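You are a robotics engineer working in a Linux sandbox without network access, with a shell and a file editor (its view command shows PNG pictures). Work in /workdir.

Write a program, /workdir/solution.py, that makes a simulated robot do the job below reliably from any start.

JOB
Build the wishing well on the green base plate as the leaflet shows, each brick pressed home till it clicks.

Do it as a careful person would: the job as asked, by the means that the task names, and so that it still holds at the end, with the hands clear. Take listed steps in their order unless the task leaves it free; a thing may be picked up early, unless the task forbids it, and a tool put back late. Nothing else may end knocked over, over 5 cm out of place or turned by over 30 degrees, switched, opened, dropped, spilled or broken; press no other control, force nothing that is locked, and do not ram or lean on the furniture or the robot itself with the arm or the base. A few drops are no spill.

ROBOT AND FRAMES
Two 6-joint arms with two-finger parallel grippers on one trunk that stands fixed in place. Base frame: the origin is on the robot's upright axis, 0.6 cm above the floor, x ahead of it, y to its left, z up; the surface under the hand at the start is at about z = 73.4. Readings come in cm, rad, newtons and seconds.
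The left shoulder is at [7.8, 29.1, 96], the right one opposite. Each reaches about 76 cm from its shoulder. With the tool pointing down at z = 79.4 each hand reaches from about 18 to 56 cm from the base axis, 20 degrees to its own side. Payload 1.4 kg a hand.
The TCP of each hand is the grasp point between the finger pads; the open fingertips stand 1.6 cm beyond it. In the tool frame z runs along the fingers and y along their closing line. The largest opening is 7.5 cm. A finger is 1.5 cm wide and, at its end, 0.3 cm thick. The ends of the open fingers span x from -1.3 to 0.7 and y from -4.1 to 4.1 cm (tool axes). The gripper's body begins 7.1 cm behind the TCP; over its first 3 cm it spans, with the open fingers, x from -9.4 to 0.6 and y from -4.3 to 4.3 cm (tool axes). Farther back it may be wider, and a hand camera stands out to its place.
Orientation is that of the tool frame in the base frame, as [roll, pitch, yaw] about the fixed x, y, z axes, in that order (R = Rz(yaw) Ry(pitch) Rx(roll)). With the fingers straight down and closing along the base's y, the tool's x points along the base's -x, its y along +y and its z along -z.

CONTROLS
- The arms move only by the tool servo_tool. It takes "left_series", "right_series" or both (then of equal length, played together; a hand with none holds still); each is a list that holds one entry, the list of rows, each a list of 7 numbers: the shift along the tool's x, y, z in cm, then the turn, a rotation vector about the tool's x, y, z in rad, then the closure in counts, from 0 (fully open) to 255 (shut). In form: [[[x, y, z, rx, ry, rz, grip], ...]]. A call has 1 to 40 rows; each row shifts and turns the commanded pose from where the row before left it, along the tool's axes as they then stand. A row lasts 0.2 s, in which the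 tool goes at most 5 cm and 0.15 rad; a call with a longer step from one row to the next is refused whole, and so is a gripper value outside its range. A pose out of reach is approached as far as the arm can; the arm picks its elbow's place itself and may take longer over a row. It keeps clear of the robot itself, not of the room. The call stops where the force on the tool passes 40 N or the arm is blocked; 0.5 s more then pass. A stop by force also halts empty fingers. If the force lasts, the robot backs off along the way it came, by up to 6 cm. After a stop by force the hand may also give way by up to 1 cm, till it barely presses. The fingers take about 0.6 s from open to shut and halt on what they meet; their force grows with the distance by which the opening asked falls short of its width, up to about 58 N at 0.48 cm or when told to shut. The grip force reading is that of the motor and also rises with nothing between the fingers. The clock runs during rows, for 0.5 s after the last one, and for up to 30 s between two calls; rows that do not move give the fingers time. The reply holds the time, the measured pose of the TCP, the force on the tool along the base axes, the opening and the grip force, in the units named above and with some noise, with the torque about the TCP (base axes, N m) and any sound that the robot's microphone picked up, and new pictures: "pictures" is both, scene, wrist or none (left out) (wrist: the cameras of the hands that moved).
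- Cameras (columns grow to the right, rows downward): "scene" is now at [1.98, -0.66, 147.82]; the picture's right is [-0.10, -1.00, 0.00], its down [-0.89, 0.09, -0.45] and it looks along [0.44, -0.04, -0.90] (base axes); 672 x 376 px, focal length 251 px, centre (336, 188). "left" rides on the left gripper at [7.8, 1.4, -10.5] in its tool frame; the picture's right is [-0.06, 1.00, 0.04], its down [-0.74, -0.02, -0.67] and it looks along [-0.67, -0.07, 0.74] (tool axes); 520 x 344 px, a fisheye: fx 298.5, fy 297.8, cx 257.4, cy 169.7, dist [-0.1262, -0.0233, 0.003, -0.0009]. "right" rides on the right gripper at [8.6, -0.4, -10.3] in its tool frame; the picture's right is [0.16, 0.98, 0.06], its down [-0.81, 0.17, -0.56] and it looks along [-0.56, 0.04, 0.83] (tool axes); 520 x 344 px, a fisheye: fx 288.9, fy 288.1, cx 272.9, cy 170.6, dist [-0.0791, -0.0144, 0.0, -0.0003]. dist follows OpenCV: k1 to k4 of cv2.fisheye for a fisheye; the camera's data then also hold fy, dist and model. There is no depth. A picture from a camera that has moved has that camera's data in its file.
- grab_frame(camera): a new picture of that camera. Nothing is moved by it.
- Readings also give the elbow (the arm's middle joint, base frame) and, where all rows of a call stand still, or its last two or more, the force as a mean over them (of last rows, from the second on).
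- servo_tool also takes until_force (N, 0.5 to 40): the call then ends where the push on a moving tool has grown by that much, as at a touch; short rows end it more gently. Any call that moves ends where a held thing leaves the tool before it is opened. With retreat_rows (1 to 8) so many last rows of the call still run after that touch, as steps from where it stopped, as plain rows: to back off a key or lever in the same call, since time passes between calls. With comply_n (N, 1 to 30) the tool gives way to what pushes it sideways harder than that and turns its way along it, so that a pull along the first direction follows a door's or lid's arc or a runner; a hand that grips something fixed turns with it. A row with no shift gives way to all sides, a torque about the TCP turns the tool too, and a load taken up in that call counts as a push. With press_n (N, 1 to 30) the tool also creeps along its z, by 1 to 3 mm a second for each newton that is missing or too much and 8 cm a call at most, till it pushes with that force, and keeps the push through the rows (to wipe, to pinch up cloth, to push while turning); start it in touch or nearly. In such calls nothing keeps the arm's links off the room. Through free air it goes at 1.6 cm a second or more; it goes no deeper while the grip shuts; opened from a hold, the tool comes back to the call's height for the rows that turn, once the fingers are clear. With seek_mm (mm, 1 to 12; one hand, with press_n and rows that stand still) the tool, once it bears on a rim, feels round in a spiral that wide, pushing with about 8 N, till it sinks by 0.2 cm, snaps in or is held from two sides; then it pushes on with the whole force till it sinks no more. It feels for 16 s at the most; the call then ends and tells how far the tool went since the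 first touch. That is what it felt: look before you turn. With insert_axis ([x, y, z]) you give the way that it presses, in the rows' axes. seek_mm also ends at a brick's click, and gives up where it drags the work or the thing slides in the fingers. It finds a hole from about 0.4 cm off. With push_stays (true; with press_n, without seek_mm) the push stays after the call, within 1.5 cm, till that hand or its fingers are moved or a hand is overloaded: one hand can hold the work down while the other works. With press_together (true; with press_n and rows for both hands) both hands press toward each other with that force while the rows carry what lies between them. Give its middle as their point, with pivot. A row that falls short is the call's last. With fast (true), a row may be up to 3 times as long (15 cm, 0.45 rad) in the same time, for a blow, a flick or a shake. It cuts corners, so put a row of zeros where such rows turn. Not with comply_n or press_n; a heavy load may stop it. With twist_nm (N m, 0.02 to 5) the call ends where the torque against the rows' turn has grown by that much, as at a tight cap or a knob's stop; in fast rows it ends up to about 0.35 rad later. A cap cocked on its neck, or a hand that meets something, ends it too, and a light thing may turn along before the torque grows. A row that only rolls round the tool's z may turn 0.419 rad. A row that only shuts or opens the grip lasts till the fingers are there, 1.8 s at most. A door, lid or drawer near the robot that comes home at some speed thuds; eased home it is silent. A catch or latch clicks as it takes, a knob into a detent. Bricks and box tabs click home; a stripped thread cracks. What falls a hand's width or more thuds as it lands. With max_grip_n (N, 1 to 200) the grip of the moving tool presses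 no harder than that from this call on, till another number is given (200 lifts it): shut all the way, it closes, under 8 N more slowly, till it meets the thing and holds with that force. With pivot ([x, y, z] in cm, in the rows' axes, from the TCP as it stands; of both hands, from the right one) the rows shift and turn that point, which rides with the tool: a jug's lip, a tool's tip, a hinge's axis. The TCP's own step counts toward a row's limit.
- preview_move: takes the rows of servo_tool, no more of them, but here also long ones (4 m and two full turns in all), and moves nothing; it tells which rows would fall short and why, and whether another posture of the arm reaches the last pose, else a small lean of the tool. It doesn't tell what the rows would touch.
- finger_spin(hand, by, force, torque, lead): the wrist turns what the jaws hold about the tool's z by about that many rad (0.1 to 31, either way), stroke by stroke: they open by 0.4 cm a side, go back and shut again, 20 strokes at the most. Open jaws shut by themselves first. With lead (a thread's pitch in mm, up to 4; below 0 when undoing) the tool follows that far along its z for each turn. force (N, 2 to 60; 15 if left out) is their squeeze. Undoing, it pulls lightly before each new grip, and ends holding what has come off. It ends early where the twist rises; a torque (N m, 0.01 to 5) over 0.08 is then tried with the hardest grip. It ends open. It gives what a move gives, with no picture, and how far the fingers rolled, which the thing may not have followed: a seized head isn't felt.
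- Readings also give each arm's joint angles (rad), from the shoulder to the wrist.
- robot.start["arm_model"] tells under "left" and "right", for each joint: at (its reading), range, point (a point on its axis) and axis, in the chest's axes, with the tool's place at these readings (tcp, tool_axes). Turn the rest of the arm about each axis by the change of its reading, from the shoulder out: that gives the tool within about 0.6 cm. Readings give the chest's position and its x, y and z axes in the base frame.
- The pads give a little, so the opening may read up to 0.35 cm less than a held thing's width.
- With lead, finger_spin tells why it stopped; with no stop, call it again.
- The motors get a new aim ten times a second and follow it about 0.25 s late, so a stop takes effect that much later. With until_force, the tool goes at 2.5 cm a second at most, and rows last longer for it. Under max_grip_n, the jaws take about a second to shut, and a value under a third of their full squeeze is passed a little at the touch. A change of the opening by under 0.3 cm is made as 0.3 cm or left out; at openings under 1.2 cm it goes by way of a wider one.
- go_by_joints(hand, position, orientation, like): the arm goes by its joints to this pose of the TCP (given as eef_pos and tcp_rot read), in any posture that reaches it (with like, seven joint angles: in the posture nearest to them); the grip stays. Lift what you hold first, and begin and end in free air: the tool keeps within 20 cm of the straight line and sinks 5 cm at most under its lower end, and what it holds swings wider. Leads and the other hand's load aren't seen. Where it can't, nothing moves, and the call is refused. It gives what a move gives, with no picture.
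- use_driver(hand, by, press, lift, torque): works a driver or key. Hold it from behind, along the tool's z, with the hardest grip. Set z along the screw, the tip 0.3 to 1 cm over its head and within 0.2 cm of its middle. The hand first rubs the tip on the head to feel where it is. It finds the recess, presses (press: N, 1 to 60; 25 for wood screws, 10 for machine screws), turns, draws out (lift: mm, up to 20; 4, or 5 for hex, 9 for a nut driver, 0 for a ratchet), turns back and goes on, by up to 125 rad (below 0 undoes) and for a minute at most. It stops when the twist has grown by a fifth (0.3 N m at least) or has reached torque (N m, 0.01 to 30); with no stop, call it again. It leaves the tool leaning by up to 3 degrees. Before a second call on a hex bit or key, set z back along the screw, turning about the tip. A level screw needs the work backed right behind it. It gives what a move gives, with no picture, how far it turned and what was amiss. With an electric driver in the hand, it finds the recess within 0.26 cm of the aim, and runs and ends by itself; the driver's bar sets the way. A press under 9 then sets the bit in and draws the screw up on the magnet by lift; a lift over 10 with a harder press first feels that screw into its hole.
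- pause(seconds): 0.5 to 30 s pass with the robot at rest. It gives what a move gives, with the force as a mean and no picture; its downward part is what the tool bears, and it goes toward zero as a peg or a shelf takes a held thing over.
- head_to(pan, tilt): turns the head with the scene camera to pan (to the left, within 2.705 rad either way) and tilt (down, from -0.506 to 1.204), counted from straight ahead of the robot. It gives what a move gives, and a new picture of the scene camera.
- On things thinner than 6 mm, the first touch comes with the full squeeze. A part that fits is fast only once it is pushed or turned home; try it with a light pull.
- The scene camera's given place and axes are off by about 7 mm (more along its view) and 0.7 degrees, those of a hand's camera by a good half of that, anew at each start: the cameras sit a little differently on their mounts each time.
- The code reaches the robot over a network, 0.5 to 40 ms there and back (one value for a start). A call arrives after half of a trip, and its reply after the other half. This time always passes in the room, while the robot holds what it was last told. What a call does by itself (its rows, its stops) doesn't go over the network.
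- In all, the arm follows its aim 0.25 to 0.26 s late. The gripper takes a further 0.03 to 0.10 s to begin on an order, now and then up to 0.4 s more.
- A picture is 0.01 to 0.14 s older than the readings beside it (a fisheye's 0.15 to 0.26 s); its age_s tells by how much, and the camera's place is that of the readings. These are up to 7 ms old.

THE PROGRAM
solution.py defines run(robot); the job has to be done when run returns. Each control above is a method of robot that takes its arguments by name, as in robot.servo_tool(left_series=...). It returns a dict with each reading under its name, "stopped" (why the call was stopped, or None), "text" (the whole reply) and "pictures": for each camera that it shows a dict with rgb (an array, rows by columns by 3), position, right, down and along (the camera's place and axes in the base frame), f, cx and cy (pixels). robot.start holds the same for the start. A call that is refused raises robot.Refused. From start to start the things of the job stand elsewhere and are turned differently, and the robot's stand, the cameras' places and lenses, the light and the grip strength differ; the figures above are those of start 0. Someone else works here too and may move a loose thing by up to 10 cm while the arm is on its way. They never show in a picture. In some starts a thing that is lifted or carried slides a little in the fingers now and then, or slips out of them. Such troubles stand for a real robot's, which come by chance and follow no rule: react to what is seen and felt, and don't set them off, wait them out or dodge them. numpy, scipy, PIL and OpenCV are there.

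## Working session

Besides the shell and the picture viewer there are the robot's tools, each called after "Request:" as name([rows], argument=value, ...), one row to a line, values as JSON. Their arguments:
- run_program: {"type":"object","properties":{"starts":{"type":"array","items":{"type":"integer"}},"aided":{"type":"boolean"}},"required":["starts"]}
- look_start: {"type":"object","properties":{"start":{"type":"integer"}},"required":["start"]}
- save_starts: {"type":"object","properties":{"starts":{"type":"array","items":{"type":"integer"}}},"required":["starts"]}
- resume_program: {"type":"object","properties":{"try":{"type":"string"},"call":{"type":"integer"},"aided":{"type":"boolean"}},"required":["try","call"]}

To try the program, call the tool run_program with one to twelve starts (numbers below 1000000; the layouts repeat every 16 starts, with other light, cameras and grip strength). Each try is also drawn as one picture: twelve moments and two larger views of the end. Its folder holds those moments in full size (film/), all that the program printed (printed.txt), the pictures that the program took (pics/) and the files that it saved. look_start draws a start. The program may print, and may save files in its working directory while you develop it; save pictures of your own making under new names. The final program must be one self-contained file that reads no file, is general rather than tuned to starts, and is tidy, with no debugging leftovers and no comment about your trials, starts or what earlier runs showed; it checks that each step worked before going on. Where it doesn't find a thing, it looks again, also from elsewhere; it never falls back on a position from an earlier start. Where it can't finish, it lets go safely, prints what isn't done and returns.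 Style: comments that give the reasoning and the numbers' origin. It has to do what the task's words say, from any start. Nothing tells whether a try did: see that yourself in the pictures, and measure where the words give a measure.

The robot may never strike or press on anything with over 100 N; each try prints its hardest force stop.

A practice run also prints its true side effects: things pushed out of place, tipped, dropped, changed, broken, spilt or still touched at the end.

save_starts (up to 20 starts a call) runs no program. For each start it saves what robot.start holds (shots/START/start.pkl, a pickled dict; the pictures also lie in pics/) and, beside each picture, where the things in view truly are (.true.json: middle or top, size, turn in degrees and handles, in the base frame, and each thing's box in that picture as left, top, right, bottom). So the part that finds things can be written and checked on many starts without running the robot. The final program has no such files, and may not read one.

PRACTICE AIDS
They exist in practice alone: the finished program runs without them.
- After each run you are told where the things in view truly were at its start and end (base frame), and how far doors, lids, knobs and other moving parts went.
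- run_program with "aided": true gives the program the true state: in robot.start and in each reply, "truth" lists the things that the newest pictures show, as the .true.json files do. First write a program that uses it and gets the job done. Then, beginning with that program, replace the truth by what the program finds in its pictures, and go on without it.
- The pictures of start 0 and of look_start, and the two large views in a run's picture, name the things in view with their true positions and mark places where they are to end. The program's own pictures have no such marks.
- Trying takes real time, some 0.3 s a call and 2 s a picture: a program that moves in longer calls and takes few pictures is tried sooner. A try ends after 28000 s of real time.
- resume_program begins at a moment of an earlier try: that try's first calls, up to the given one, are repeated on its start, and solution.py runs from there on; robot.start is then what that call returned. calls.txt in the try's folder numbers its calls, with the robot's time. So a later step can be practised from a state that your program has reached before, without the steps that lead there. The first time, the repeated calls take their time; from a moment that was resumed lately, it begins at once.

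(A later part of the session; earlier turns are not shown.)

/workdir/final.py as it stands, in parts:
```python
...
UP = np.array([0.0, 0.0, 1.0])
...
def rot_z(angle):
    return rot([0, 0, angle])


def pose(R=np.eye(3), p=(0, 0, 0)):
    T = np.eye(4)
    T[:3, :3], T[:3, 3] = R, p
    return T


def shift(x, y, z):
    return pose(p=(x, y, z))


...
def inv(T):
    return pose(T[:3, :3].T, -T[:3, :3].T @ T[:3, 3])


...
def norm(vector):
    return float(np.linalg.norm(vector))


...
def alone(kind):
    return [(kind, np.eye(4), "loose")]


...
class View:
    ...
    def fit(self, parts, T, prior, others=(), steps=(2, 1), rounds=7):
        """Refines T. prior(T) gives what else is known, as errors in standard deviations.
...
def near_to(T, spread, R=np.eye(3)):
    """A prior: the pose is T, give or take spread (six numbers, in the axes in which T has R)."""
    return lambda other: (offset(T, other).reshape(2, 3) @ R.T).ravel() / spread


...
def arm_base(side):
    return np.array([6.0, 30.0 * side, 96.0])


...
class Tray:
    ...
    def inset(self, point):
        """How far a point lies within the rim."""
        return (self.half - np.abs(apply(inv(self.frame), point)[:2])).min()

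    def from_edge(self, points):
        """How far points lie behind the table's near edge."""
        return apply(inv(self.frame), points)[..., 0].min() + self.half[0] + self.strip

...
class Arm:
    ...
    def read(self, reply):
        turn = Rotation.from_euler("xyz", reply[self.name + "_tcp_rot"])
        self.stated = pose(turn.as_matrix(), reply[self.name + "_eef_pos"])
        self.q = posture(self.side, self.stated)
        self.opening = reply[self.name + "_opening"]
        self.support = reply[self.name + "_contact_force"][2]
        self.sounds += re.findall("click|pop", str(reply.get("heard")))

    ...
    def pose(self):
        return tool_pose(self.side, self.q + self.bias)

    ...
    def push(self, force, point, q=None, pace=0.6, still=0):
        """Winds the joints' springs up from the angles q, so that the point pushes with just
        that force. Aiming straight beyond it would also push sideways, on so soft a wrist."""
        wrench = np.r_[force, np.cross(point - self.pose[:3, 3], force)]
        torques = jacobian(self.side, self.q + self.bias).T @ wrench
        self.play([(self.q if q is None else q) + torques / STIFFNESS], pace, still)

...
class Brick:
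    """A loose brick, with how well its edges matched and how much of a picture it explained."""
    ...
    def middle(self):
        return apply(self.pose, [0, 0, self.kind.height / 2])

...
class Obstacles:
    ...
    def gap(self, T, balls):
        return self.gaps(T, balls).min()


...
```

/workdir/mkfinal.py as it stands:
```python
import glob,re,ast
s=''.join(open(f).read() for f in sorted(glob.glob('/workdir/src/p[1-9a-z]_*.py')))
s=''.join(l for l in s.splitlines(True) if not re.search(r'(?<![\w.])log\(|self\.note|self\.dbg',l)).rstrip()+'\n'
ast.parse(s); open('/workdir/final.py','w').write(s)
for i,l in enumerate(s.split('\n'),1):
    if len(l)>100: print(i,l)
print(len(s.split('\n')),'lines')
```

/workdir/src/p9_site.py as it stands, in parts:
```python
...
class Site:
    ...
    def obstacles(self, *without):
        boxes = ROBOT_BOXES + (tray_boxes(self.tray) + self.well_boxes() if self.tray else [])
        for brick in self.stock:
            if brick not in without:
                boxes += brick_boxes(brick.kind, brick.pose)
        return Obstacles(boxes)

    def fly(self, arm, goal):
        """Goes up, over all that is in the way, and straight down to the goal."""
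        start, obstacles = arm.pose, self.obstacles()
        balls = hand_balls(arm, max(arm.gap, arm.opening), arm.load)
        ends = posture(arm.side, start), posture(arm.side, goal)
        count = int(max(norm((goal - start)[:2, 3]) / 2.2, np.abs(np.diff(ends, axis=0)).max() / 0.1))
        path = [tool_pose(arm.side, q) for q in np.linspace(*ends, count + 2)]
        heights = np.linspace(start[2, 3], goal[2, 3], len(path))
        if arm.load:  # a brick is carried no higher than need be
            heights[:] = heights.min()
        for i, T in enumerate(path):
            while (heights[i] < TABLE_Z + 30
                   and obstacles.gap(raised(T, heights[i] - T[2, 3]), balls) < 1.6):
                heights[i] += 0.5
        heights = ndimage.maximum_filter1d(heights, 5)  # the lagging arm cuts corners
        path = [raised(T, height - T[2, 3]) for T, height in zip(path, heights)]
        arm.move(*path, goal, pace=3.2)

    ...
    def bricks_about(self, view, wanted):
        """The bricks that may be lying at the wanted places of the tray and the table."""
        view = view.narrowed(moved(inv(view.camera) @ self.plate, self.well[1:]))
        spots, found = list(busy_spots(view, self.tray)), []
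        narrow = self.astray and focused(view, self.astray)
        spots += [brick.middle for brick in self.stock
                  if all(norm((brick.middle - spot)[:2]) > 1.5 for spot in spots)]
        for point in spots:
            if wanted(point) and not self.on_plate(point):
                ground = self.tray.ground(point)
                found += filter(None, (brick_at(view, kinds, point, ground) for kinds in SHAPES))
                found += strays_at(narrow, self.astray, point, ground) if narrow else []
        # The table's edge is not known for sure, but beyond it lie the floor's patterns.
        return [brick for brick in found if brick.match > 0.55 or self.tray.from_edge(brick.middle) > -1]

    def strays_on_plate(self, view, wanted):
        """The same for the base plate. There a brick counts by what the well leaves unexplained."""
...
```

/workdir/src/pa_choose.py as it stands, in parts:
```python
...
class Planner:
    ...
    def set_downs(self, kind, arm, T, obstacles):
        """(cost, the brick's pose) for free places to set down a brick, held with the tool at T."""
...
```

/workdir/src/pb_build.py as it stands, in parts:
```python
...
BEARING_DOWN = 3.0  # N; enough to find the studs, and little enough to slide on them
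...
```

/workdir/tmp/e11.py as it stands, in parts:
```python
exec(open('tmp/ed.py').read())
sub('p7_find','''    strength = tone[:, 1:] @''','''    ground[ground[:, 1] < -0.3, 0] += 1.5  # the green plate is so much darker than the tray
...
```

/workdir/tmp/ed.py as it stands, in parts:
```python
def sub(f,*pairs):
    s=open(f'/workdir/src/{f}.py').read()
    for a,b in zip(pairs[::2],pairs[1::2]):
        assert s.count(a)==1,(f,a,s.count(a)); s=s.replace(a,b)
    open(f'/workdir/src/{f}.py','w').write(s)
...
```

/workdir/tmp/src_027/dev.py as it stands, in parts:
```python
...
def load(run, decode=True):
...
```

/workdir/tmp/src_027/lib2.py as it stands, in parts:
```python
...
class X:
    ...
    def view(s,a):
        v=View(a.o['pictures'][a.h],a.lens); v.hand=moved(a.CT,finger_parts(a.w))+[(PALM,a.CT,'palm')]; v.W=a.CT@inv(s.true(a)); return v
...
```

```bash
cd /workdir && sed -n 1490,1860p final.py
```

```text
# --------------------------------------------------------------------------------------
# Which hand takes a brick, how, and by which way it gets to its seat
# --------------------------------------------------------------------------------------

# How high the fingertips hold a brick over its underside: the grey ones so that the fingers
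# clear the tile, the flat ones as high as still gives a hold.
HOLD = {TILE: 0.3, BEAM: 0.15, SLOPE: 0.35, LONG: 0.95, GREY: 0.95}
USUAL_HOLD = 0.7
RELAY_HOLD = {TILE: 0.12, BEAM: 0.15, SLOPE: 0.15}  # a slope may be taken by its low edge
STEEPEST = 38  # degrees of tilt; beyond it the gripper's body or the camera meets the table
LOOSE = 4.2  # the opening that lets go of a brick: half a centimetre a side
RELAY_COST = 4.0  # of setting a brick down on the way, against the costs of awkward poses

# T is the tool's pose in the brick's frame. With a skew, the fingers come that much askew and
# turn the brick as they close, which gains reach.
Grasp = namedtuple("Grasp", "arm T tilt skew")
# The grasp, and either the seat on the base plate or a pose in the tray to set the brick down at.
Move = namedtuple("Move", "cost brick grasp seat spot")
NO_MOVE = Move(np.inf, None, None, None, None)


def tip_corners(T):
    return apply(T, [[FINGER_FRONT, 0, TIP_Z], [FINGER_BACK, 0, TIP_Z]])


def grasp_pose(kind, yaw, tilt, hold):
    """The pads' middle comes over the brick's middle (a slope's lies toward its high end)."""
    middle = -0.4 * np.cos(yaw) ** 2 * (kind is SLOPE), 0, 0
    T = pose(rot_z(yaw) @ rot_y(-tilt * DEG) @ DOWN, middle) @ shift(0.2, 0, 0.5 - TIP_Z)
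    return raised(T, hold - tip_corners(T)[:, 2].min())


@cache
def grasps(arms, kind, to_seat):
    """The ways to hold an upright brick. For a relay it may be held less well than to seat it."""
    count = 16 if kind.form == "round" else 2 if kind.period > 2 else 4
    tilts, skews, hold = range(-10, 30, 5), [0], HOLD.get(kind, USUAL_HOLD)
    if not to_seat:
        tilts, hold = (-25, -10, 0, 10, 20, 25, 30), RELAY_HOLD.get(kind, USUAL_HOLD)
        skews = [0] if kind.form == "round" else [0, -12, 12, -24, 24]
        count = 4 if kind is SLOPE else count
    return [Grasp(arm, grasp_pose(kind, turn * 2 * np.pi / count, tilt, hold), tilt, skew)
            for arm, turn, tilt, skew in product(arms, range(count), tilts, skews)]


def righting_grasps(arms, brick):
    """The ways to hold a toppled brick, so that tilting the hand turns it toward upright."""
    kind = brick.kind
    count = 16 if kind.form == "round" else 2 if kind.half[0] > 2 else 4
    for turn, tilt in product(range(count), range(-175, 180, 5)):
        R = rot_z(turn * 2 * np.pi / count) @ rot_y(-tilt * DEG) @ DOWN
        T = brick.pose @ pose(R, 0.4 * kind.height * UP) @ shift(0.2, 0, 0.5 - TIP_Z)
        if T[2, 2] < -0.7 and abs(T[2, 1]) < 0.5:
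            T = raised(T, max(brick.bottom + 0.15 - tip_corners(T)[:, 2].min(), 0))
            yield from (Grasp(arm, inv(brick.pose) @ T, tilt, 0) for arm in arms)


def leaning(kind, grasp):
    """How a brick leans as it is set down with this grasp; it falls the rest of the way."""
    excess = grasp.tilt - np.clip(grasp.tilt, -STEEPEST, STEEPEST)
    return resting(kind, rot(grasp.T[:3, 1] * excess * DEG), np.zeros(3), 0)


def approach(brick, grasp):
    """The tool's pose for taking the brick."""
    return brick.pose @ pose(rot_z(grasp.skew * DEG)) @ grasp.T


class Planner:
    """Rates poses of the hands; a cost of 1 is a slight awkwardness."""

    def __init__(self, site):
        self.site = site
        self.balls = {arm: hand_balls(arm, LOOSE) for arm in site.arms}
        self.failures = []  # the tool's poses at which something went wrong

    def cost(self, arm, T, obstacles, bound=np.inf, strain=1):
        leeway = min(arm.leeway(T), arm.leeway(raised(T, 4)))
        if leeway < 0:
            return np.inf
        *_, lean, roll = arm.angles(T)
        cost = strain * (max(0.4 - leeway, 0) / 0.22) ** 2 + lean ** 2 + 0.15 * roll ** 2
        cost += sum(3 for other in self.failures if np.abs(other - T).max(0) @ [2, 2, 2, 0.2] < 2)
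        if cost >= bound:
            return np.inf
        balls = self.balls[arm]
        lowest = (apply(T, balls[:, :3])[:, 2] - balls[:, 3])[balls[:, 3] > 0].min()
        gap = min(obstacles.gap(T, balls), lowest - self.site.plate[2, 3])
        return np.inf if gap < -0.15 else cost + (max(0.7 - gap, 0) / 0.35) ** 2

    def pick_cost(self, brick, grasp, obstacles, bound=np.inf):
        T = approach(brick, grasp)
        ideal = 10 if brick.kind.height > 1 else 0  # at 10 degrees a push puts no load on the wrist
        cost = ((grasp.tilt - ideal) / 16) ** 2 + (grasp.skew / 10) ** 2 + (T[2, 1] / 0.15) ** 2
        return np.inf if cost >= bound else cost + self.cost(grasp.arm, T, obstacles, bound - cost)

    def endings(self, kind, seats, bricks=()):
        """(cost, grasp, seat) for each grasp with which a seat can be filled, the best first."""
        obstacles, found = self.site.obstacles(*bricks), []
        seats = [seat @ pose(rot_z(turn)) for seat in seats for turn in np.arange(0, 6.2, kind.period)]
        for grasp in grasps(self.site.arms, kind, True):
            # An arm near the end of its range presses askew and drags the base plate.
            costs = [self.cost(grasp.arm, self.site.plate @ seat @ grasp.T, obstacles, strain=2)
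                     for seat in seats]
            if min(costs) < np.inf:
                found.append((min(costs), grasp, seats[np.argmin(costs)]))
        return ranked(found)

    def direct(self, brick, endings, obstacles, bound=np.inf):
        """The best way straight to a seat, if it costs less than the bound."""
        move = NO_MOVE
        for cost, grasp, seat in endings:
            if cost < bound:
                cost += self.pick_cost(brick, grasp, obstacles, bound - cost)
            if cost < bound:
                move, bound = Move(cost, brick, grasp, seat, None), cost
        return move

    def set_downs(self, kind, arm, T, obstacles):
        """(cost, the brick's pose) for free places to set down a brick, held with the tool at T."""
        tray, balls = self.site.tray, brick_balls(kind)
        hx, hy = tray.half
        for x, y in product(np.arange(3.5 - hx - tray.strip, hx - 3, 2), np.arange(4 - hy, hy - 3, 3)):
            spot = apply(tray.frame, [x, y, 0])
            spot[2] = tray.ground(spot)
            if norm(spot - arm_base(arm.side)) > 65 or obstacles.gap(pose(p=spot), np.zeros((1, 4))) < 3:
                continue
            for roll in np.linspace(-1.6, 1.6, 9):
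                B = pose(rot_z(bearing(arm, spot) + roll - yaw_of(T[:3, :3] @ DOWN)), spot)
                cost = self.cost(arm, B @ T, obstacles)
                if cost < np.inf:
                    room = min(obstacles.gap(B, balls), tray.from_edge(apply(B, kind.hull)) - 0.5)
                    if room > 1:
                        yield cost + 3 * max(2.2 - room, 0) ** 2, B

    def picks(self, arms, brick, obstacles, bound=np.inf):
        """(cost, grasp) for the ways to take a brick up at all, the best first."""
        toppled = tilt_of(brick.pose) > 20 * DEG
        ways = righting_grasps(arms, brick) if toppled else grasps(arms, brick.kind, False)
        found = [(self.pick_cost(brick, grasp, obstacles, bound), grasp) for grasp in ways]
        return ranked(entry for entry in found if entry[0] < bound)

    def relay(self, arms, brick, endings, bound):
        """The best way by a free spot, from which a hand can take the brick to its seat."""
        move, obstacles = NO_MOVE, self.site.obstacles(brick)
        for first, grasp in self.picks(arms, brick, obstacles, bound - RELAY_COST)[:2]:
            lean = leaning(brick.kind, grasp)
            spots = self.set_downs(brick.kind, grasp.arm, lean @ grasp.T, obstacles)
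            ways = [(RELAY_COST + first + second + norm(B[:3, 3] - brick.middle) / 40, B)
                    for second, B in spots]
            for cost, B in ranked(ways):
                onward = self.direct(Brick(brick.kind, B), endings, obstacles, bound - cost).cost
                # If no spot leads straight on, the brick goes to where both hands get at it.
                cost += min(onward, 30 + abs(B[1, 3]) / 5)
                if cost < bound:
                    move, bound = Move(cost, brick, grasp, None, B @ lean), cost
        return move

    def choose(self, bricks, seats, arm=None):
        """The best next move for any of these bricks of one kind (and for this arm)."""
        endings = self.endings(bricks[0].kind, seats, bricks)
        if not endings:
            raise Trouble("no hand gets at the seat")
        arms = (arm,) if arm else self.site.arms
        own = [ending for ending in endings if ending[1].arm in arms]
        move = cheapest(self.direct(brick, own, self.site.obstacles(brick)) for brick in bricks)
        for brick in bricks:
            if move.cost > RELAY_COST + endings[0][0] + 1:
                move = cheapest([move, self.relay(arms, brick, endings, move.cost)])
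        return move

    def rake(self, brick):
        """For a brick too far off or too hemmed in to be grasped: the arm, the tool's pose with
        the fingertips on top of it, and the way to draw it. Turned sideways and reaching out,
        the hand gets about 8 cm farther than in a grasp."""
        obstacles, balls = self.site.obstacles(brick), brick_balls(brick.kind, brick.pose)
        top = np.r_[brick.middle[:2], balls[:, 2].max()]
        touches = [(np.inf, None, None)]
        for arm, roll, pitch in product(self.site.arms, (0, -1, 1, -1.6, 1.6), range(0, 55, 5)):
            R = rot_z(bearing(arm, top)) @ rot_y(-pitch * DEG) @ rot_z(roll) @ DOWN
            T = pose(R, top) @ shift(0, 0, -TIP_Z)
            touches.append((self.cost(arm, T, obstacles) + (pitch / 25) ** 2, arm, T))
        ways = [(np.inf, None)]
        cost, arm, T = cheapest(touches)
        for heading in np.arange(12) * 30 * DEG if arm else ():
            for length in range(2, 13, 2):
                way = rot_z(heading) @ [length, 0, 0]
                crowd = max(0.8 - obstacles.gap(shift(*way), balls), 0)
                if crowd > 1 or self.site.tray.inset(top + way) < min(self.site.tray.inset(top), -5):
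                    break
                picks = self.picks((arm,), Brick(brick.kind, shift(*way) @ brick.pose), obstacles, 8)
                onward = picks[0][0] if picks else norm(top + way - arm_base(arm.side)) / 2
                ways.append((onward + length / 4 + 2 * crowd, way))
        way = cheapest(ways)[1]
        if way is None:
            self.site.stock.remove(brick)  # a new look may show it better
            raise Trouble(f"no hand gets at the {brick.kind.name}")
        return arm, T, way

    def face_plate(self):
        """The bare plate has no front. This chooses the one that suits the arms better."""
        site, totals = self.site, []
        plates = [site.plate, site.plate @ pose(rot_z(np.pi / 2))]
        for site.plate in plates:
            totals.append(0)
            for _, kind, seat in LEAFLET:
                if kind in (LONG, GREY, BEAM, SLOPE):
                    endings = self.endings(kind, [seat])
                    costs = [min((cost + ((grasp.tilt - 10) / 16) ** 2 for cost, grasp, _ in endings
                                  if grasp.arm is arm), default=100) for arm in site.arms]
                    totals[-1] += min(costs) + min(max(costs), min(costs) + RELAY_COST)
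                site.well.append((kind, seat, len(site.well)))
            del site.well[1:]
        site.plate = plates[np.argmin(totals)]


# --------------------------------------------------------------------------------------
# Building
# --------------------------------------------------------------------------------------

BEARING_DOWN = 3.0  # N; enough to find the studs, and little enough to slide on them
# Pressing forces (N). The arm bends under load and cocks a brick that it holds, so the hardest
# presses are left to the fingertips, under which the brick is free to lie flat. Calls stop at 40.
PRESSES_HELD, PRESSES_FREE = (9, 16, 23), (13, 25, 36)
# Ways to search the table: the camera's distance, pictures in a row, and the hand's turn.
SEARCHES = ((28, 5, 0.0), (22, 7, 0.8), (24, 6, -0.8))


def clicked(arm):
    """A brick clicks as it goes home, and pops if it comes loose again."""
    return arm.sounds.count("click") > arm.sounds.count("pop")


class Builder:
    def __init__(self, robot):
        self.robot, self.site = robot, Site(robot)
        self.planner = Planner(self.site)
        self.to_do = list(LEAFLET)
        self.pending = None  # the move whose brick has touched its studs, but is not yet home
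        self.presses = 0  # how often that brick has been pressed from above
        self.searches = 0  # how often the brick that is due has been searched for
        self.last_seen = self.origin = None  # its last known place, and its pose when it was taken

    # ---- Finding and taking a brick ----

    def find(self, kind):
        """The loose bricks of a kind. If one is lacking it looks again, each time from elsewhere."""
        site, tray = self.site, self.site.tray

        def known(match=0.0):
            return [brick for brick in site.stock if brick.kind is kind and brick.match > match]

        needed = sum(entry[1] is kind for entry in self.to_do)
        if site.astray is not kind:
            site.astray = None
        if len(known()) < needed:
            distance, count, turn = SEARCHES[self.searches % len(SEARCHES)]
            site.astray = kind if self.searches else site.astray
            self.searches += 1
            goal = len(known(CLEAR_MATCH)) + needed - len(known())
            hx, hy = tray.half
            points = [apply(tray.frame, [x, y, 0])
                      for x in (-hx - 4, -4, hx - 6) for y in np.linspace(-hy - 4, hy + 6, count)]
            points.sort(key=lambda point: norm(point - self.last_seen))
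            first = [np.r_[self.last_seen[:2], tray.frame[2, 3]], site.plate[:3, 3]]
            site.sweep(first + points, distance, turn, lambda: len(known(CLEAR_MATCH)) >= goal)
        if not known():
            raise Trouble(f"no {kind.name} is to be seen")
        # The set has no spares, so any beyond those still needed are chance patterns.
        bricks = sorted(known(), key=lambda brick: -brick.match)[:needed]
        return [brick for brick in bricks if site.on_plate(brick.middle)] or bricks

    def look_at(self, arm, brick, T):
        """Hovers over the pose T and looks whether the brick is still there, and what is by it."""
        self.last_seen = brick.middle
        self.site.travel(arm, raised(T, 5.5))
        self.site.scan(arm.look(), brick.middle)
        if self.site.on_plate(brick.middle) and brick in self.site.stock:
            self.site.stock.remove(brick)  # among built-in bricks, only a fresh sight will do
        for other in self.site.stock:
            if other.kind is brick.kind and norm(other.middle - brick.middle) < 3:
                return other
        raise Trouble(f"the {brick.kind.name} is not where it was")

    def refine(self, arm, brick, reach, height_spread):
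        """Measures a loose brick's pose again from close by."""
        view = arm.look()
        T = inv(view.camera) @ match_near(view, brick.kind, brick.pose, reach)[1]
        prior = near_to(T, [1, 1, height_spread, 0.01, 0.01, 0.1], brick.pose[:3, :3])
        T, _ = view.fit(alone(brick.kind), T, prior, view.hand)
        match = view.search(alone(brick.kind), T, 0)[0]
        risen = (view.camera @ T - brick.pose)[2, 3]
        if match < 0.75 * GOOD_MATCH * view.shows(brick.kind, T) or abs(risen) > 1:
            self.site.stock.remove(brick)
            raise Trouble(f"the {brick.kind.name} has moved")
        brick.pose = view.camera @ T

    def straddle(self, arm, brick, grasp):
        """Lowers the open fingers round the brick, measuring it anew on the way."""
        hold = tip_corners(brick.pose @ grasp.T)[:, 2].min() - brick.bottom
        depth = brick.top - brick.bottom - hold
        self.site.travel(arm, raised(approach(brick, grasp), depth + 1))
        self.refine(arm, brick, 2, 0.3)
        T = approach(brick, grasp)
        arm.settle(raised(T, depth + 0.3))
        # Pictures leave the height 2 mm open, so for a low hold the tips feel for the ground.
        feel = hold < 0.33
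        touched = arm.sink(raised(T, -1.8 * feel))
        above = tip_corners(arm.pose)[:, 2].min() - brick.bottom
        if touched and above > max(0.5, hold + 0.3):
            raise Trouble("the fingers came down on something")
        if feel:
            brick.pose = raised(brick.pose, max(above, -0.2))
        self.refine(arm, brick, 1.2, 0.02 if feel else 0.1)
        brick.pose = raised(brick.pose, 0.07 * feel)  # what the arm bends under that touch
        T = approach(brick, grasp)
        for _ in range(5):
            arm.settle(T)
            miss = (arm.pose - T)[:3, 3]
            if norm(miss[:2]) < 0.2 and abs(miss[2]) < (0.07 if feel else 0.12):
                break
        arm.play([arm.angles(T)])  # joints that are left wound up slip on as the fingers shut

    def pick(self, move, seats):
        """Takes the brick up. Returns the move as it is after a close look at the brick."""
        arm, site = move.grasp.arm, self.site
        arm.gap = 6.0
        brick = self.look_at(arm, move.brick, approach(move.brick, move.grasp))
        move = self.planner.choose([brick], seats, arm)
        if move.brick is None:
            raise Trouble(f"the {brick.kind.name} needs another plan")
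        grasp, kind, obstacles = move.grasp, brick.kind, site.obstacles(brick)
        self.planner.failures.append(approach(brick, grasp))
        # The room beside the brick is shared evenly between it and its neighbours.
        room = obstacles.gap(approach(brick, grasp), hand_balls(arm, 2 * PITCH))
        arm.gap = 2 * PITCH + np.clip(room, 0.7, 1.8) + abs(grasp.skew) / 30
        self.straddle(arm, brick, grasp)
        arm.grip(0)
        # Closing has centred the brick between the fingers and squared it to them.
        slack = offset(arm.pose, approach(brick, grasp)) * [1, 0, 1, 0, 1, 0]
        if not 2.8 < arm.opening < 3.3 + abs(grasp.skew) / 15:
            self.let_go(arm)
            raise Trouble(f"the fingers did not get hold of the {kind.name}")
        site.stock.remove(brick)
        arm.load = Brick(kind, nudge(slack) @ inv(grasp.T))
        self.origin = arm.pose @ arm.load.pose
        arm.move(raised(arm.pose, 3))
        self.see_load(arm, arm.look())
        self.planner.failures.pop()
        return move

    def see_load(self, arm, view, others=()):
        """Measures how the brick sits in the fingers; it may have slid or tipped."""
        kind, before = arm.load.kind, arm.load.pose
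        if arm.opening < 2.7:
            raise Trouble(f"the {kind.name} has slipped from the fingers")
        pads, to_camera = shift(0, 0, TIP_Z - 0.5), inv(arm.mount)

        def fitted(T, spread):
            T, gain = view.fit(alone(kind), T,
                               lambda T: offset(pads, arm.mount @ T @ inv(before) @ pads) / spread,
                               view.hand + list(others))
            return gain * view.search(alone(kind), T, 0, view.hand)[0], T

        tries = []
        for angle in np.array([0, -7, 7, -15, 15, -25, 25]) * DEG:
            tipped = pads @ pose(rot_y(angle)) @ inv(pads) @ before
            match, T = view.search(alone(kind), to_camera @ tipped, 0.9, view.hand)
            tries.append((match - 0.3 * abs(angle), T))
        score, T = fitted(to_camera @ before, [0.3, 0.1, 0.12, 0.02, 0.015, 0.05])
```

```bash
cd /workdir && sed -n 1860,2202p final.py
```

```text
        score, T = fitted(to_camera @ before, [0.3, 0.1, 0.12, 0.02, 0.015, 0.05])
        choices = [(1.15 * score, T)]  # another pose has to be clearly better than the old one
        for _, T in ranked(tries)[-2:]:
            if norm(offset(choices[0][1], best(tries)[1])) > 0.15:
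                choices.append(fitted(T, [0.3, 0.1, 0.4, 0.02, 0.15, 0.05]))
        arm.load.pose = arm.mount @ best(choices)[1]

    def let_go(self, arm):
        """Opens and lifts the hand. Fingers that jam between studs come free as they shut and
        open again a little higher."""
        if not arm.gap:  # let go under load, a brick may spring away
            arm.push(0.5 * UP, tool_tip(arm.pose))
        arm.load, gap = None, arm.gap or np.clip(arm.opening + 1, LOOSE, WIDEST)
        for _ in range(4):
            arm.grip(gap)
            if arm.opening > 3.6:
                arm.move(raised(arm.pose, 4.5), pace=1.5)
                return
            arm.settle(raised(arm.pose, 0.4), free=False)
            arm.grip(0)
        raise Trouble("the fingers do not open")

    def set_down(self, arm, spot):
        """Sets the brick down loose, at about that pose. If the way down is blocked there, it
        goes back to where it was taken."""
        load = arm.load
        for spot in (spot, self.origin):
            T, self.last_seen = spot @ inv(load.pose), spot[:3, 3]
            self.site.travel(arm, raised(T, 2.5))
            arm.sink(raised(T, -2))
            if (arm.pose - T)[2, 3] < 1.2:
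                break
            self.planner.failures += [T, T]
        if tilt_of(spot) < 10 * DEG:  # else it tips over, and has to be looked for
            self.site.stock.append(Brick(load.kind, levelled(arm.pose @ load.pose)))
        self.let_go(arm)

    def rake(self, brick):
        """Draws a brick along the ground, with the shut fingertips on its top."""
        arm, T, way = self.planner.rake(brick)
        arm.gap = 6.0
        seen = self.look_at(arm, brick, raised(T, -1))
        T = shift(*seen.middle - brick.middle) @ T
        arm.gap = 0
        arm.move(raised(T, 1.5))
        arm.sink(raised(T, -1.6))
        start = arm.pose
        for share in np.linspace(0, 1, int(norm(way) / 2) + 1):
            arm.push(-2.5 * UP, tool_tip(arm.pose), arm.angles(shift(*way * share) @ start))
        seen.pose = shift(*(arm.pose - start)[:2, 3], 0) @ seen.pose
        arm.move(raised(arm.pose, 3))

    # ---- Seating it ----

    def neighbours(self, seat):
        """(direction, height) of the bricks that a seat touches at its sides."""
        beside = []
        for other, T, _ in self.site.well:
            if abs((T - seat)[2, 3]) < 0.1 and norm((T - seat)[:2, 3]) < 2.9 * PITCH:
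                corners = apply(inv(seat) @ T, other.corners)[:, :2]
                beside.append((np.sign(corners).mean(0), other.height))
        return beside

    def measure(self, arm, seat):
        """The step from the seat to the held brick, both seen in one picture, and the line of
        sight to it, scaled to a height of 1."""
        site, view = self.site, arm.look()
        site.track(view, moved(inv(arm.mount) @ arm.load.pose, alone(arm.load.kind)))
        self.see_load(arm, view, moved(inv(view.camera) @ site.plate, site.well))
        miss = offset(site.plate @ seat, arm.pose @ arm.load.pose)
        sight = miss[:3] - (inv(site.plate @ seat) @ view.camera)[:3, 3]
        return miss, sight / sight[2]

    def at_rest(self, seat, place, sight, lowest):
        """Where a brick most likely is that something bears over its seat.

        A picture tells a direction to half a millimetre and a distance three times worse. So
        the brick is put where on the line of sight it can rest: caught by the studs (down to
        the lowest height), on top of them, on a neighbour, or stuck between two."""
        beside, options = self.neighbours(seat), [(6, place)]
        for level in [*np.arange(STUD_H, lowest - 0.02, -0.03), *(height for _, height in beside)]:
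            spot = place + sight * (level - place[2])
            faults = [max(spot[:2] @ way, 0) for way, height in beside if height > level]
            faults.append(min((max(-spot[:2] @ way, 0) for way, height in beside if height == level),
                              default=0))
            faults.append(norm(spot[:2]) if level < STUD_H else 0.08)
            options.append((((level - place[2]) / 0.13) ** 2 + (norm(faults) / 0.05) ** 2, spot))
        return cheapest(options)[1]

    def slide(self, arm, seat, miss, stuck):
        """Slides the brick back by its miss, and a little more, while it bears on the studs.

        Friction makes the joints miss by a millimetre, and the studs allow half of that. But
        once they have caught the brick, the loose base plate just goes along with it. If it
        has been stuck, it goes farther, and along one row of studs and then the other."""
        goal, start = self.site.plate @ seat, arm.pose
        back = -miss[:2] * ((1, 1), (0, 1), (1, 0))[stuck]
        way = goal[:3, :2] @ back / (norm(back) + 1e-6)
        q = arm.angles(goal @ shift(*miss[:2] + back, miss[2]) @ inv(goal @ nudge(miss)) @ start)
        for sideways in (0.4, 0.8, 1.2, 1.7, 2.3, 3):
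            arm.push(sideways * way - BEARING_DOWN * UP, (start @ arm.load.pose)[:3, 3], q, pace=0.3)
            gone = ((arm.pose - start) @ arm.load.pose)[:3, 3]
            if gone @ way > norm(back) + 0.12 + 0.08 * stuck or gone[2] < -0.25:
                break

    def press(self, arm, point, forces):
        """Presses down harder and harder till it clicks, and eases off again.

        Then a held brick is let go before the load is gone: the unbending arm would prise it up."""
        for force in forces:
            arm.push(-force * UP, point, pace=0.9, still=1)
            if clicked(arm):
                break
        arm.push(-0.3 * force * UP, point, pace=2.5)
        arm.gap = LOOSE if arm.load and clicked(arm) else 0
        arm.push(-UP, point, pace=1.5)

    def berth(self, seat):
        """A brick comes down this far from its seat, so as to miss the neighbours' edges."""
        return -0.3 * sum((way for way, _ in self.neighbours(seat)), np.zeros(2))

    def tool_over(self, arm, seat, height):
        return self.site.plate @ seat @ shift(*self.berth(seat), height) @ inv(arm.load.pose)

    def bring_over(self, arm, seat):
        """Carries the brick to just over its seat, correcting by what the pictures show."""
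        shoulder = max((height for _, height in self.neighbours(seat)), default=0)
        summit = max(kind.top + (T - seat)[2, 3] for kind, T, _ in self.site.well)
        for _ in range(3):
            self.site.travel(arm, self.tool_over(arm, seat, summit + 1.6))
            if norm(self.measure(arm, seat)[0][:2]) < 1.2:
                break
        for _ in range(5):
            arm.settle(self.tool_over(arm, seat, shoulder + 0.85))
            self.measure(arm, seat)
            left = offset(self.tool_over(arm, seat, 0) @ arm.load.pose, arm.pose @ arm.load.pose)
            if norm(left[:2]) < 0.35 and norm(left[3:]) < 2.5 * DEG:
                return
        raise Trouble(f"the {arm.load.kind.name} does not come to rest over its seat")

    def feel_for_studs(self, arm, seat):
        """Lowers the held brick, and slides it till the studs catch it.

        A picture hardly tells a near miss from a catch, so it has to stay put through a slide."""
        kind, slid, stuck, place = arm.load.kind, False, 0, 9 * UP
        for _ in range(12):
            if place[2] > STUD_H + 0.01:
                arm.sink(self.tool_over(arm, seat, 0))
            arm.push(-BEARING_DOWN * UP, (arm.pose @ arm.load.pose)[:3, 3])
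            miss, sight = self.measure(arm, seat)
            before, place = place, self.at_rest(seat, miss[:3], sight, 0.26)
            stuck = stuck + 1 if norm(place - before) < 0.07 else 0
            square = norm(place[:2]) < 0.15 and abs(miss[5]) < 0.04 / kind.half[0] ** 0.4
            caught = place[2] < STUD_H - 0.01 and (stuck > 1 or square and place[2] > 0.2)
            if clicked(arm) or slid and caught:
                return
            if norm(place[:2]) > 0.7 or norm(miss[3:5]) > 6 * DEG or stuck > 2:
                arm.move(raised(arm.pose, 1), self.tool_over(arm, seat, place[2] + 0.8))
                self.measure(arm, seat)
                place = 9 * UP
            else:  # from a neighbour's top it has to go to its berth first
                aside = self.berth(seat) * (place[2] > STUD_H + 0.2)
                self.slide(arm, seat, np.r_[place[:2] - aside, place[2], miss[3:]], stuck)
                slid = True
        raise Trouble(f"the {kind.name} does not find its studs")

    def put_on(self, move):
        """Seats the held brick, presses it and lets go."""
        arm, self.pending = move.grasp.arm, None
        self.feel_for_studs(arm, move.seat)
        self.pending = move
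        if arm.load.kind is not TILE:  # it is so low that the fingers would jam between the studs
            self.press(arm, (arm.pose @ arm.load.pose)[:3, 3], PRESSES_HELD)
        self.let_go(arm)

    def see_seat(self, arm, kind, seat):
        """The step from a seat to the brick that stands on it. None if there is none."""
        site, view = self.site, arm.look()
        site.track(view, moved(inv(view.camera) @ site.plate @ seat, alone(kind)))
        plate = inv(view.camera) @ site.plate
        others = view.hand + moved(plate, site.well)
        match, T = view.search(alone(kind), plate @ seat @ shift(0, 0, 0.15), 0.6)
        T, _ = view.fit(alone(kind), T, near_to(plate @ seat, [0.2, 0.2, 0.3, 0.05, 0.05, 0.05]), others)
        miss = offset(plate @ seat, T)
        sight = miss[:3] - inv(plate @ seat)[:3, 3]
        miss[:3] = self.at_rest(seat, miss[:3], sight / sight[2], 0)
        return miss if match > 0.25 and norm(miss[:2]) < 0.6 and miss[2] > -0.3 else None

    def press_on_top(self, arm, point):
        """Presses on a point with the lower corner of the shut fingertips."""
        corners = tip_corners(arm.pose)
        share = np.clip(0.5 + (corners[0, 2] - corners[1, 2]) / 0.25, 0.1, 0.9)
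        T = shift(*point - (1 - share) * corners[0] - share * corners[1]) @ arm.pose
        if arm.gap:
            arm.grip(0)
        arm.move(raised(T, 1.2))
        arm.sink(raised(T, -1.2))
        self.press(arm, apply(arm.pose @ inv(T), point), PRESSES_FREE)
        arm.move(raised(arm.pose, 2.5))

    def make_sure(self):
        """The pending brick has to look home and to have clicked.

        Till then it is pressed from above where it stands highest. A long one takes more force
        than the arm may give, so it goes down end by end. One that will not sink is seated anew."""
        site, move = self.site, self.pending
        grasp, seat, arm, kind = move.grasp, move.seat, move.grasp.arm, move.brick.kind
        rounds = 6 if kind.half[0] > 2 else 4
        for count in range(rounds + 1):
            above = raised(site.plate @ seat @ grasp.T, 4.5)
            if norm((arm.pose - above)[:3, 3]) > 2.5:
                site.travel(arm, above)
            miss = self.see_seat(arm, kind, seat)
            if miss is None:
                site.lost = clicked(arm)  # then it cannot have gone, so the view must be wrong
                if not site.lost:
                    self.pending, self.last_seen = None, (site.plate @ seat)[:3, 3]
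                    site.stock.append(Brick(kind, raised(site.plate @ seat, STUD_H)))
                raise Trouble(f"the {kind.name} is not on its seat")
            # Clicks at the same moment are heard as one, so after pops the last sound decides.
            heard = clicked(arm) or (arm.sounds[-1:] == ["click"] and self.presses > 1)
            askew = norm(miss[3:5]) > 5 * DEG or abs(miss[5]) > 3 * DEG
            if norm(miss[:2]) < 0.2 and miss[2] < 0.2 and (heard or self.presses > 11 and not askew):
                if not heard:
                    print(f"The {kind.name} sits flush, but no click was heard.")
                site.well.append((kind, seat, len(site.well)))
                self.to_do = [entry for entry in self.to_do if norm((entry[2] - seat)[:3, 3]) > 0.1]
                self.pending, self.searches, site.vouched = None, 0, False
                return
            if norm(miss[:2]) > 0.15 or miss[2] > 0.5 or count >= rounds / 2 and (askew or miss[2] > 0.25):
                break
            if count == rounds:
                raise Trouble(f"the {kind.name} does not click")
            spot = np.clip(np.array([-miss[4], miss[3]]) / (3 * DEG), -0.55, 0.55)
            if kind.half[0] > 2:
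                spot[0] = 3.0 * (-1) ** count
            elif kind is SLOPE:
                spot[0] = -0.45
            self.press_on_top(arm, apply(site.plate @ seat, [*spot, miss[2] + kind.top]))
            self.presses += 1
        T, arm.gap = levelled(site.plate @ seat @ nudge(miss)) @ grasp.T, LOOSE
        arm.move(raised(T, kind.top + 0.5))
        arm.sink(T)
        arm.grip(0)
        arm.load = Brick(kind, inv(grasp.T))
        self.put_on(move)

    # ---- The whole job ----

    def advance(self):
        """Makes one move toward the next brick of the leaflet."""
        if self.pending:
            self.make_sure()
            return
        step, kind, _ = self.to_do[0]
        seats = [seat for s, k, seat in self.to_do if (s, k) == (step, kind)]
        bricks = self.find(kind)
        move = self.planner.choose(bricks, seats)
        if move.brick is None:
            self.rake(min(bricks, key=lambda brick: brick.middle[0]))
            return
        arm = move.grasp.arm
        move = self.pick(move, seats)
        if move.seat is None:
            self.set_down(arm, move.spot)
            return
        self.bring_over(arm, move.seat)
        arm.sounds, self.presses = [], 0
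        self.put_on(move)

    def recover(self):
        """Empties the hands, gently, and lifts them clear. A brick that has touched its studs is
        left there, since it may hold fast and would take the loose base plate along."""
        site = self.site
        site.astray = self.to_do[0][1] if self.to_do else None
        for arm in site.working[:]:
            arm.regain_aim()
            if arm.load and self.pending:
                self.let_go(arm)
            elif arm.load:
                arm.grip(0)
                if arm.opening < 1.5:
                    arm.load, self.last_seen = None, tool_tip(arm.pose)
            if site.tray and tool_tip(arm.pose)[2] < site.plate[2, 3] + 16:
                arm.move(raised(arm.pose, 3.5))
            if site.lost:
                site.relocate(arm)
            if arm.load:
                ways = self.planner.set_downs(arm.load.kind, arm, inv(arm.load.pose), site.obstacles())
                self.set_down(arm, cheapest([(0 if site.lost else np.inf, self.origin), *ways])[1])
        if site.lost:
            site.overlook()
            site.relocate(site.nearest_arm(site.plate[:3, 3]))
        if site.lost:
            raise Trouble("the base plate is not to be made out")

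    def persist(self, action, done, tries):
        """Repeats an action till its purpose is served, putting things right after a mishap."""
        reasons, tidy = ["it took too many moves"], True
        for _ in range(tries):
            try:
                if not tidy:
                    self.recover()
                tidy = True
                action()
                if done():
                    return
            except (Trouble, self.robot.Refused) as trouble:
                reasons.append(str(trouble))
                tidy = False
                if reasons.count(str(trouble)) > 4:
                    break
        with suppress(Trouble, self.robot.Refused):
            self.recover()
        raise Trouble(reasons[-1])

    def take_stock(self):
        site = self.site
        hx, side = site.tray.half[0], site.working[0].side
        self.planner.face_plate()
        self.last_seen = site.plate[:3, 3]
        site.sweep([apply(site.tray.frame, [x, y * side, 0])
                    for y in (28, 0, -28) for x in (1 - hx, hx - 9)[::1 if y else -1]], 29)

    def build(self):
        try:
            self.persist(self.site.get_bearings, lambda: True, 4)
            self.persist(self.take_stock, lambda: True, 3)
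            while self.to_do:
                left = len(self.to_do)
                self.persist(self.advance, lambda: len(self.to_do) < left, 20)
            print("The wishing well is built.")
        except Trouble as trouble:
            print(f"Stopped, since {trouble}. Not built in:",
                  ", ".join(f"{kind.name} (step {step})" for step, kind, _ in self.to_do))
        for arm in self.site.working[:]:
            with suppress(Trouble):
                self.persist(lambda: self.site.park(arm), lambda: True, 3)


def run(robot):
    Builder(robot).build()
```

```bash
cd /workdir && cat tmp/ed.py && cat > tmp/wrap1.py <<'EOF'
exec(open('tmp/ed.py').read())
sub('src/p9_site.py',
"""        count = int(max(norm((goal - start)[:2, 3]) / 2.2, np.abs(np.diff(ends, axis=0)).max() / 0.1))
""","""        count = int(max(norm((goal - start)[:2, 3]) / 2.2, np.abs(ends[1] - ends[0]).max() / 0.1))
""",
"""        return [brick for brick in found if brick.match > 0.55 or self.tray.from_edge(brick.middle) > -1]
""","""        return [brick for brick in found
                if brick.match > 0.55 or self.tray.from_edge(brick.middle) > -1]
""")
sub('src/pa_choose.py',
"""        seats = [seat @ pose(rot_z(turn)) for seat in seats for turn in np.arange(0, 6.2, kind.period)]
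""","""        turns = [pose(rot_z(turn)) for turn in np.arange(0, 6.2, kind.period)]
        seats = [seat @ turn for seat in seats for turn in turns]
""",
"""        hx, hy = tray.half
        for x, y in product(np.arange(3.5 - hx - tray.strip, hx - 3, 2), np.arange(4 - hy, hy - 3, 3)):
""","""        hx, hy = tray.half
        rows, columns = np.arange(3.5 - hx - tray.strip, hx - 3, 2), np.arange(4 - hy, hy - 3, 3)
        for x, y in product(rows, columns):
""",
"""            if norm(spot - arm_base(arm.side)) > 65 or obstacles.gap(pose(p=spot), np.zeros((1, 4))) < 3:
""","""            if (norm(spot - arm_base(arm.side)) > 65
                    or obstacles.gap(pose(p=spot), np.zeros((1, 4))) < 3):
""",
"""        top = np.r_[brick.middle[:2], balls[:, 2].max()]
""","""        tray, top = self.site.tray, np.r_[brick.middle[:2], balls[:, 2].max()]
""",
"""                if crowd > 1 or self.site.tray.inset(top + way) < min(self.site.tray.inset(top), -5):
""","""                if crowd > 1 or tray.inset(top + way) < min(tray.inset(top), -5):
""",
"""                picks = self.picks((arm,), Brick(brick.kind, shift(*way) @ brick.pose), obstacles, 8)
""","""                drawn = Brick(brick.kind, shift(*way) @ brick.pose)
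                picks = self.picks((arm,), drawn, obstacles, 8)
""")
sub('src/pb_build.py',
'''        """The loose bricks of a kind. If one is lacking it looks again, each time from elsewhere."""
''','''        """The loose bricks of a kind. A missing one is looked for, each time from elsewhere."""
''',
"""            faults.append(min((max(-spot[:2] @ way, 0) for way, height in beside if height == level),
                              default=0))
""","""            faults.append(min((max(-spot[:2] @ way, 0) for way, height in beside
                               if height == level), default=0))
""",
"""        for sideways in (0.4, 0.8, 1.2, 1.7, 2.3, 3):
            arm.push(sideways * way - BEARING_DOWN * UP, (start @ arm.load.pose)[:3, 3], q, pace=0.3)
""","""        point = (start @ arm.load.pose)[:3, 3]
        for sideways in (0.4, 0.8, 1.2, 1.7, 2.3, 3):
            arm.push(sideways * way - BEARING_DOWN * UP, point, q, pace=0.3)
""",
"""        T, _ = view.fit(alone(kind), T, near_to(plate @ seat, [0.2, 0.2, 0.3, 0.05, 0.05, 0.05]), others)
""","""        prior = near_to(plate @ seat, [0.2, 0.2, 0.3, 0.05, 0.05, 0.05])
        T, _ = view.fit(alone(kind), T, prior, others)
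""",
"""            if norm(miss[:2]) < 0.2 and miss[2] < 0.2 and (heard or self.presses > 11 and not askew):
""","""            aside, proud = norm(miss[:2]), miss[2]
            if aside < 0.2 and proud < 0.2 and (heard or self.presses > 11 and not askew):
""",
"""            if norm(miss[:2]) > 0.15 or miss[2] > 0.5 or count >= rounds / 2 and (askew or miss[2] > 0.25):
""","""            if aside > 0.15 or proud > 0.5 or count >= rounds / 2 and (askew or proud > 0.25):
""",
"""[*spot, miss[2] + kind.top]""","""[*spot, proud + kind.top]""",
"""                ways = self.planner.set_downs(arm.load.kind, arm, inv(arm.load.pose), site.obstacles())
""","""                tool = inv(arm.load.pose)
                ways = self.planner.set_downs(arm.load.kind, arm, tool, site.obstacles())
""")
EOF
python tmp/wrap1.py && python mkfinal.py; grep -n "log(\|self.note\|self.dbg" src/p*.py
```

```text
def sub(f,*pairs):
    s=open(f'/workdir/src/{f}.py').read()
    for a,b in zip(pairs[::2],pairs[1::2]):
        assert s.count(a)==1,(f,a,s.count(a)); s=s.replace(a,b)
    open(f'/workdir/src/{f}.py','w').write(s)
def between(f,a,b,new):
    s=open(f'/workdir/src/{f}.py').read(); i=s.index(a); j=s.index(b,i) if b else len(s)
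    open(f'/workdir/src/{f}.py','w').write(s[:i]+new+s[j:])
src/p3_vision.py:239:        gain = np.log(((blank_rest ** 2).mean(2) + GRAIN ** 2) / spread).sum()
src/p7_find.py:87:    tone, ground = (np.log(view.balanced[region][zone] + 12) @ OPPONENT.T
src/p7_find.py:109:    _, red, yellow = cv2.split(np.log(cv2.GaussianBlur(view.balanced, (0, 0), 1) + 12) @ OPPONENT.T)
src/p9_site.py:130:        log("   well sure %.2f jump %.1f" % (sure, jump)) if sure < 0.8 or jump > 0.8 else None
src/p9_site.py:143:            log("   relocate %.2f" % sights[-1][0], (sights[-1][1] - self.plate)[:3, 3])
src/p9_site.py:162:                log(" mount", arm.name, fmt(mounts[-1]))
src/p9_site.py:178:        log("bearings", fit.x[:4], np.degrees(fit.x[4:]).round(1), "cost", fit.cost, "worst", np.abs(fit.fun).max())
src/p9_site.py:179:        log(fit.fun[:48].reshape(8, 6).T.round(1))
src/p9_site.py:224:                log("    on plate", apply(inv(plate), brick.middle), "tilt %.0f m %.2f" % (tilt_of(brick.pose) / DEG, brick.match), round(score), round(brick.score)) if _VERB else 0
src/p9_site.py:249:        self.dbg = found
src/p9_site.py:259:            log(" sweep", np.round(point), len(self.stock), [(b.middle.round(), round(b.match, 2), round(tilt_of(b.pose) / DEG)) for b in self.dbg if b.kind is self.astray])
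src/pa_choose.py:215:        log("facing", np.round(totals))
src/pb_build.py:62:        log("  hover", [(b.kind.name, round(b.match, 2), round(tilt_of(b.pose) / DEG), (b.middle - brick.middle).round(1)) for b in self.site.dbg])
src/pb_build.py:77:        log("  refine", fmt(offset(brick.pose, view.camera @ T)), "%.2f" % match)
src/pb_build.py:96:        log("  ground" if feel else "  down", "%.2f F %.1f" % (above, arm.support), touched)
src/pb_build.py:120:        log("  grasp", arm.name, grasp.tilt, grasp.skew, "cost %.1f" % move.cost, "seat" if move.spot is None else move.spot[:3, 3])
src/pb_build.py:129:        log("  shut", fmt(slack), arm.opening)
src/pb_build.py:165:        self.note = "%s m%.2f%s" % (fmt(offset(pads, arm.load.pose @ inv(before) @ pads)), view.search(alone(kind), best(choices)[1], 0, view.hand)[0], " SLID" * (best(choices) is not choices[0]))
src/pb_build.py:166:        self.dbg = [(round(s / score, 2), fmt(offset(pads, arm.mount @ T @ inv(before) @ pads))) for s, T in choices]
src/pb_build.py:167:        if not others: log("  load", self.note)
src/pb_build.py:180:            log("   JAMMED", arm.opening)
src/pb_build.py:193:            log("  set down", fmt(offset(spot, arm.pose @ load.pose)))
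src/pb_build.py:214:        log("  raked", way, (start - T)[:3, 3], (arm.pose - start)[:3, 3])
src/pb_build.py:236:        log("   miss", fmt(miss), "hand", self.note)
src/pb_build.py:270:        log("   slide", stuck, sideways, (goal[:3, :3].T @ gone * 10).round(1))
src/pb_build.py:276:        self.dbg = start, heard = arm.pose, len(arm.sounds)
src/pb_build.py:281:        log("   press", force, arm.sounds[heard:], ((arm.pose - start)[:3, 3] * 10).round(1))
src/pb_build.py:320:            log("    rests", (place * 10).round(1))
src/pb_build.py:355:        self.dbg = miss[2]
src/pb_build.py:357:        log("   check", fmt(miss), "rawz %.1f" % (self.dbg * 10), "m%.2f" % match, arm.sounds)
src/pb_build.py:412:        log("  REGRASP")
src/pb_build.py:431:        log("STEP", step, kind.name, "t=%.0f" % self.robot.last["time_s"], "cost %.1f" % move.cost, move.brick and move.brick.middle)
src/pb_build.py:483:                log("TROUBLE", trouble)
src/pb_build.py:498:        log("stock", sorted(b.kind.name for b in site.stock))Traceback (most recent call last):
  File "/workdir/tmp/wrap1.py", line 2, in <module>
    sub('src/p9_site.py',
    ~~~^^^^^^^^^^^^^^^^^^
    """        count = int(max(norm((goal - start)[:2, 3]) / 2.2, np.abs(np.diff(ends, axis=0)).max() / 0.1))
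    ^^^^^^^^^^^^^^^^^^^^^^^^^^^^^^^^^^^^^^^^^^^^^^^^^^^^^^^^^^^^^^^^^^^^^^^^^^^^^^^^^^^^^^^^^^^^^^^^^^^^^^^^^
    ...<4 lines>...
                    if brick.match > 0.55 or self.tray.from_edge(brick.middle) > -1]
                    ^^^^^^^^^^^^^^^^^^^^^^^^^^^^^^^^^^^^^^^^^^^^^^^^^^^^^^^^^^^^^^^^
    """)
    ^^^^
  File "<string>", line 3, in sub
FileNotFoundError: [Errno 2] No such file or directory: '/workdir/src/src/p9_site.py.py'
```

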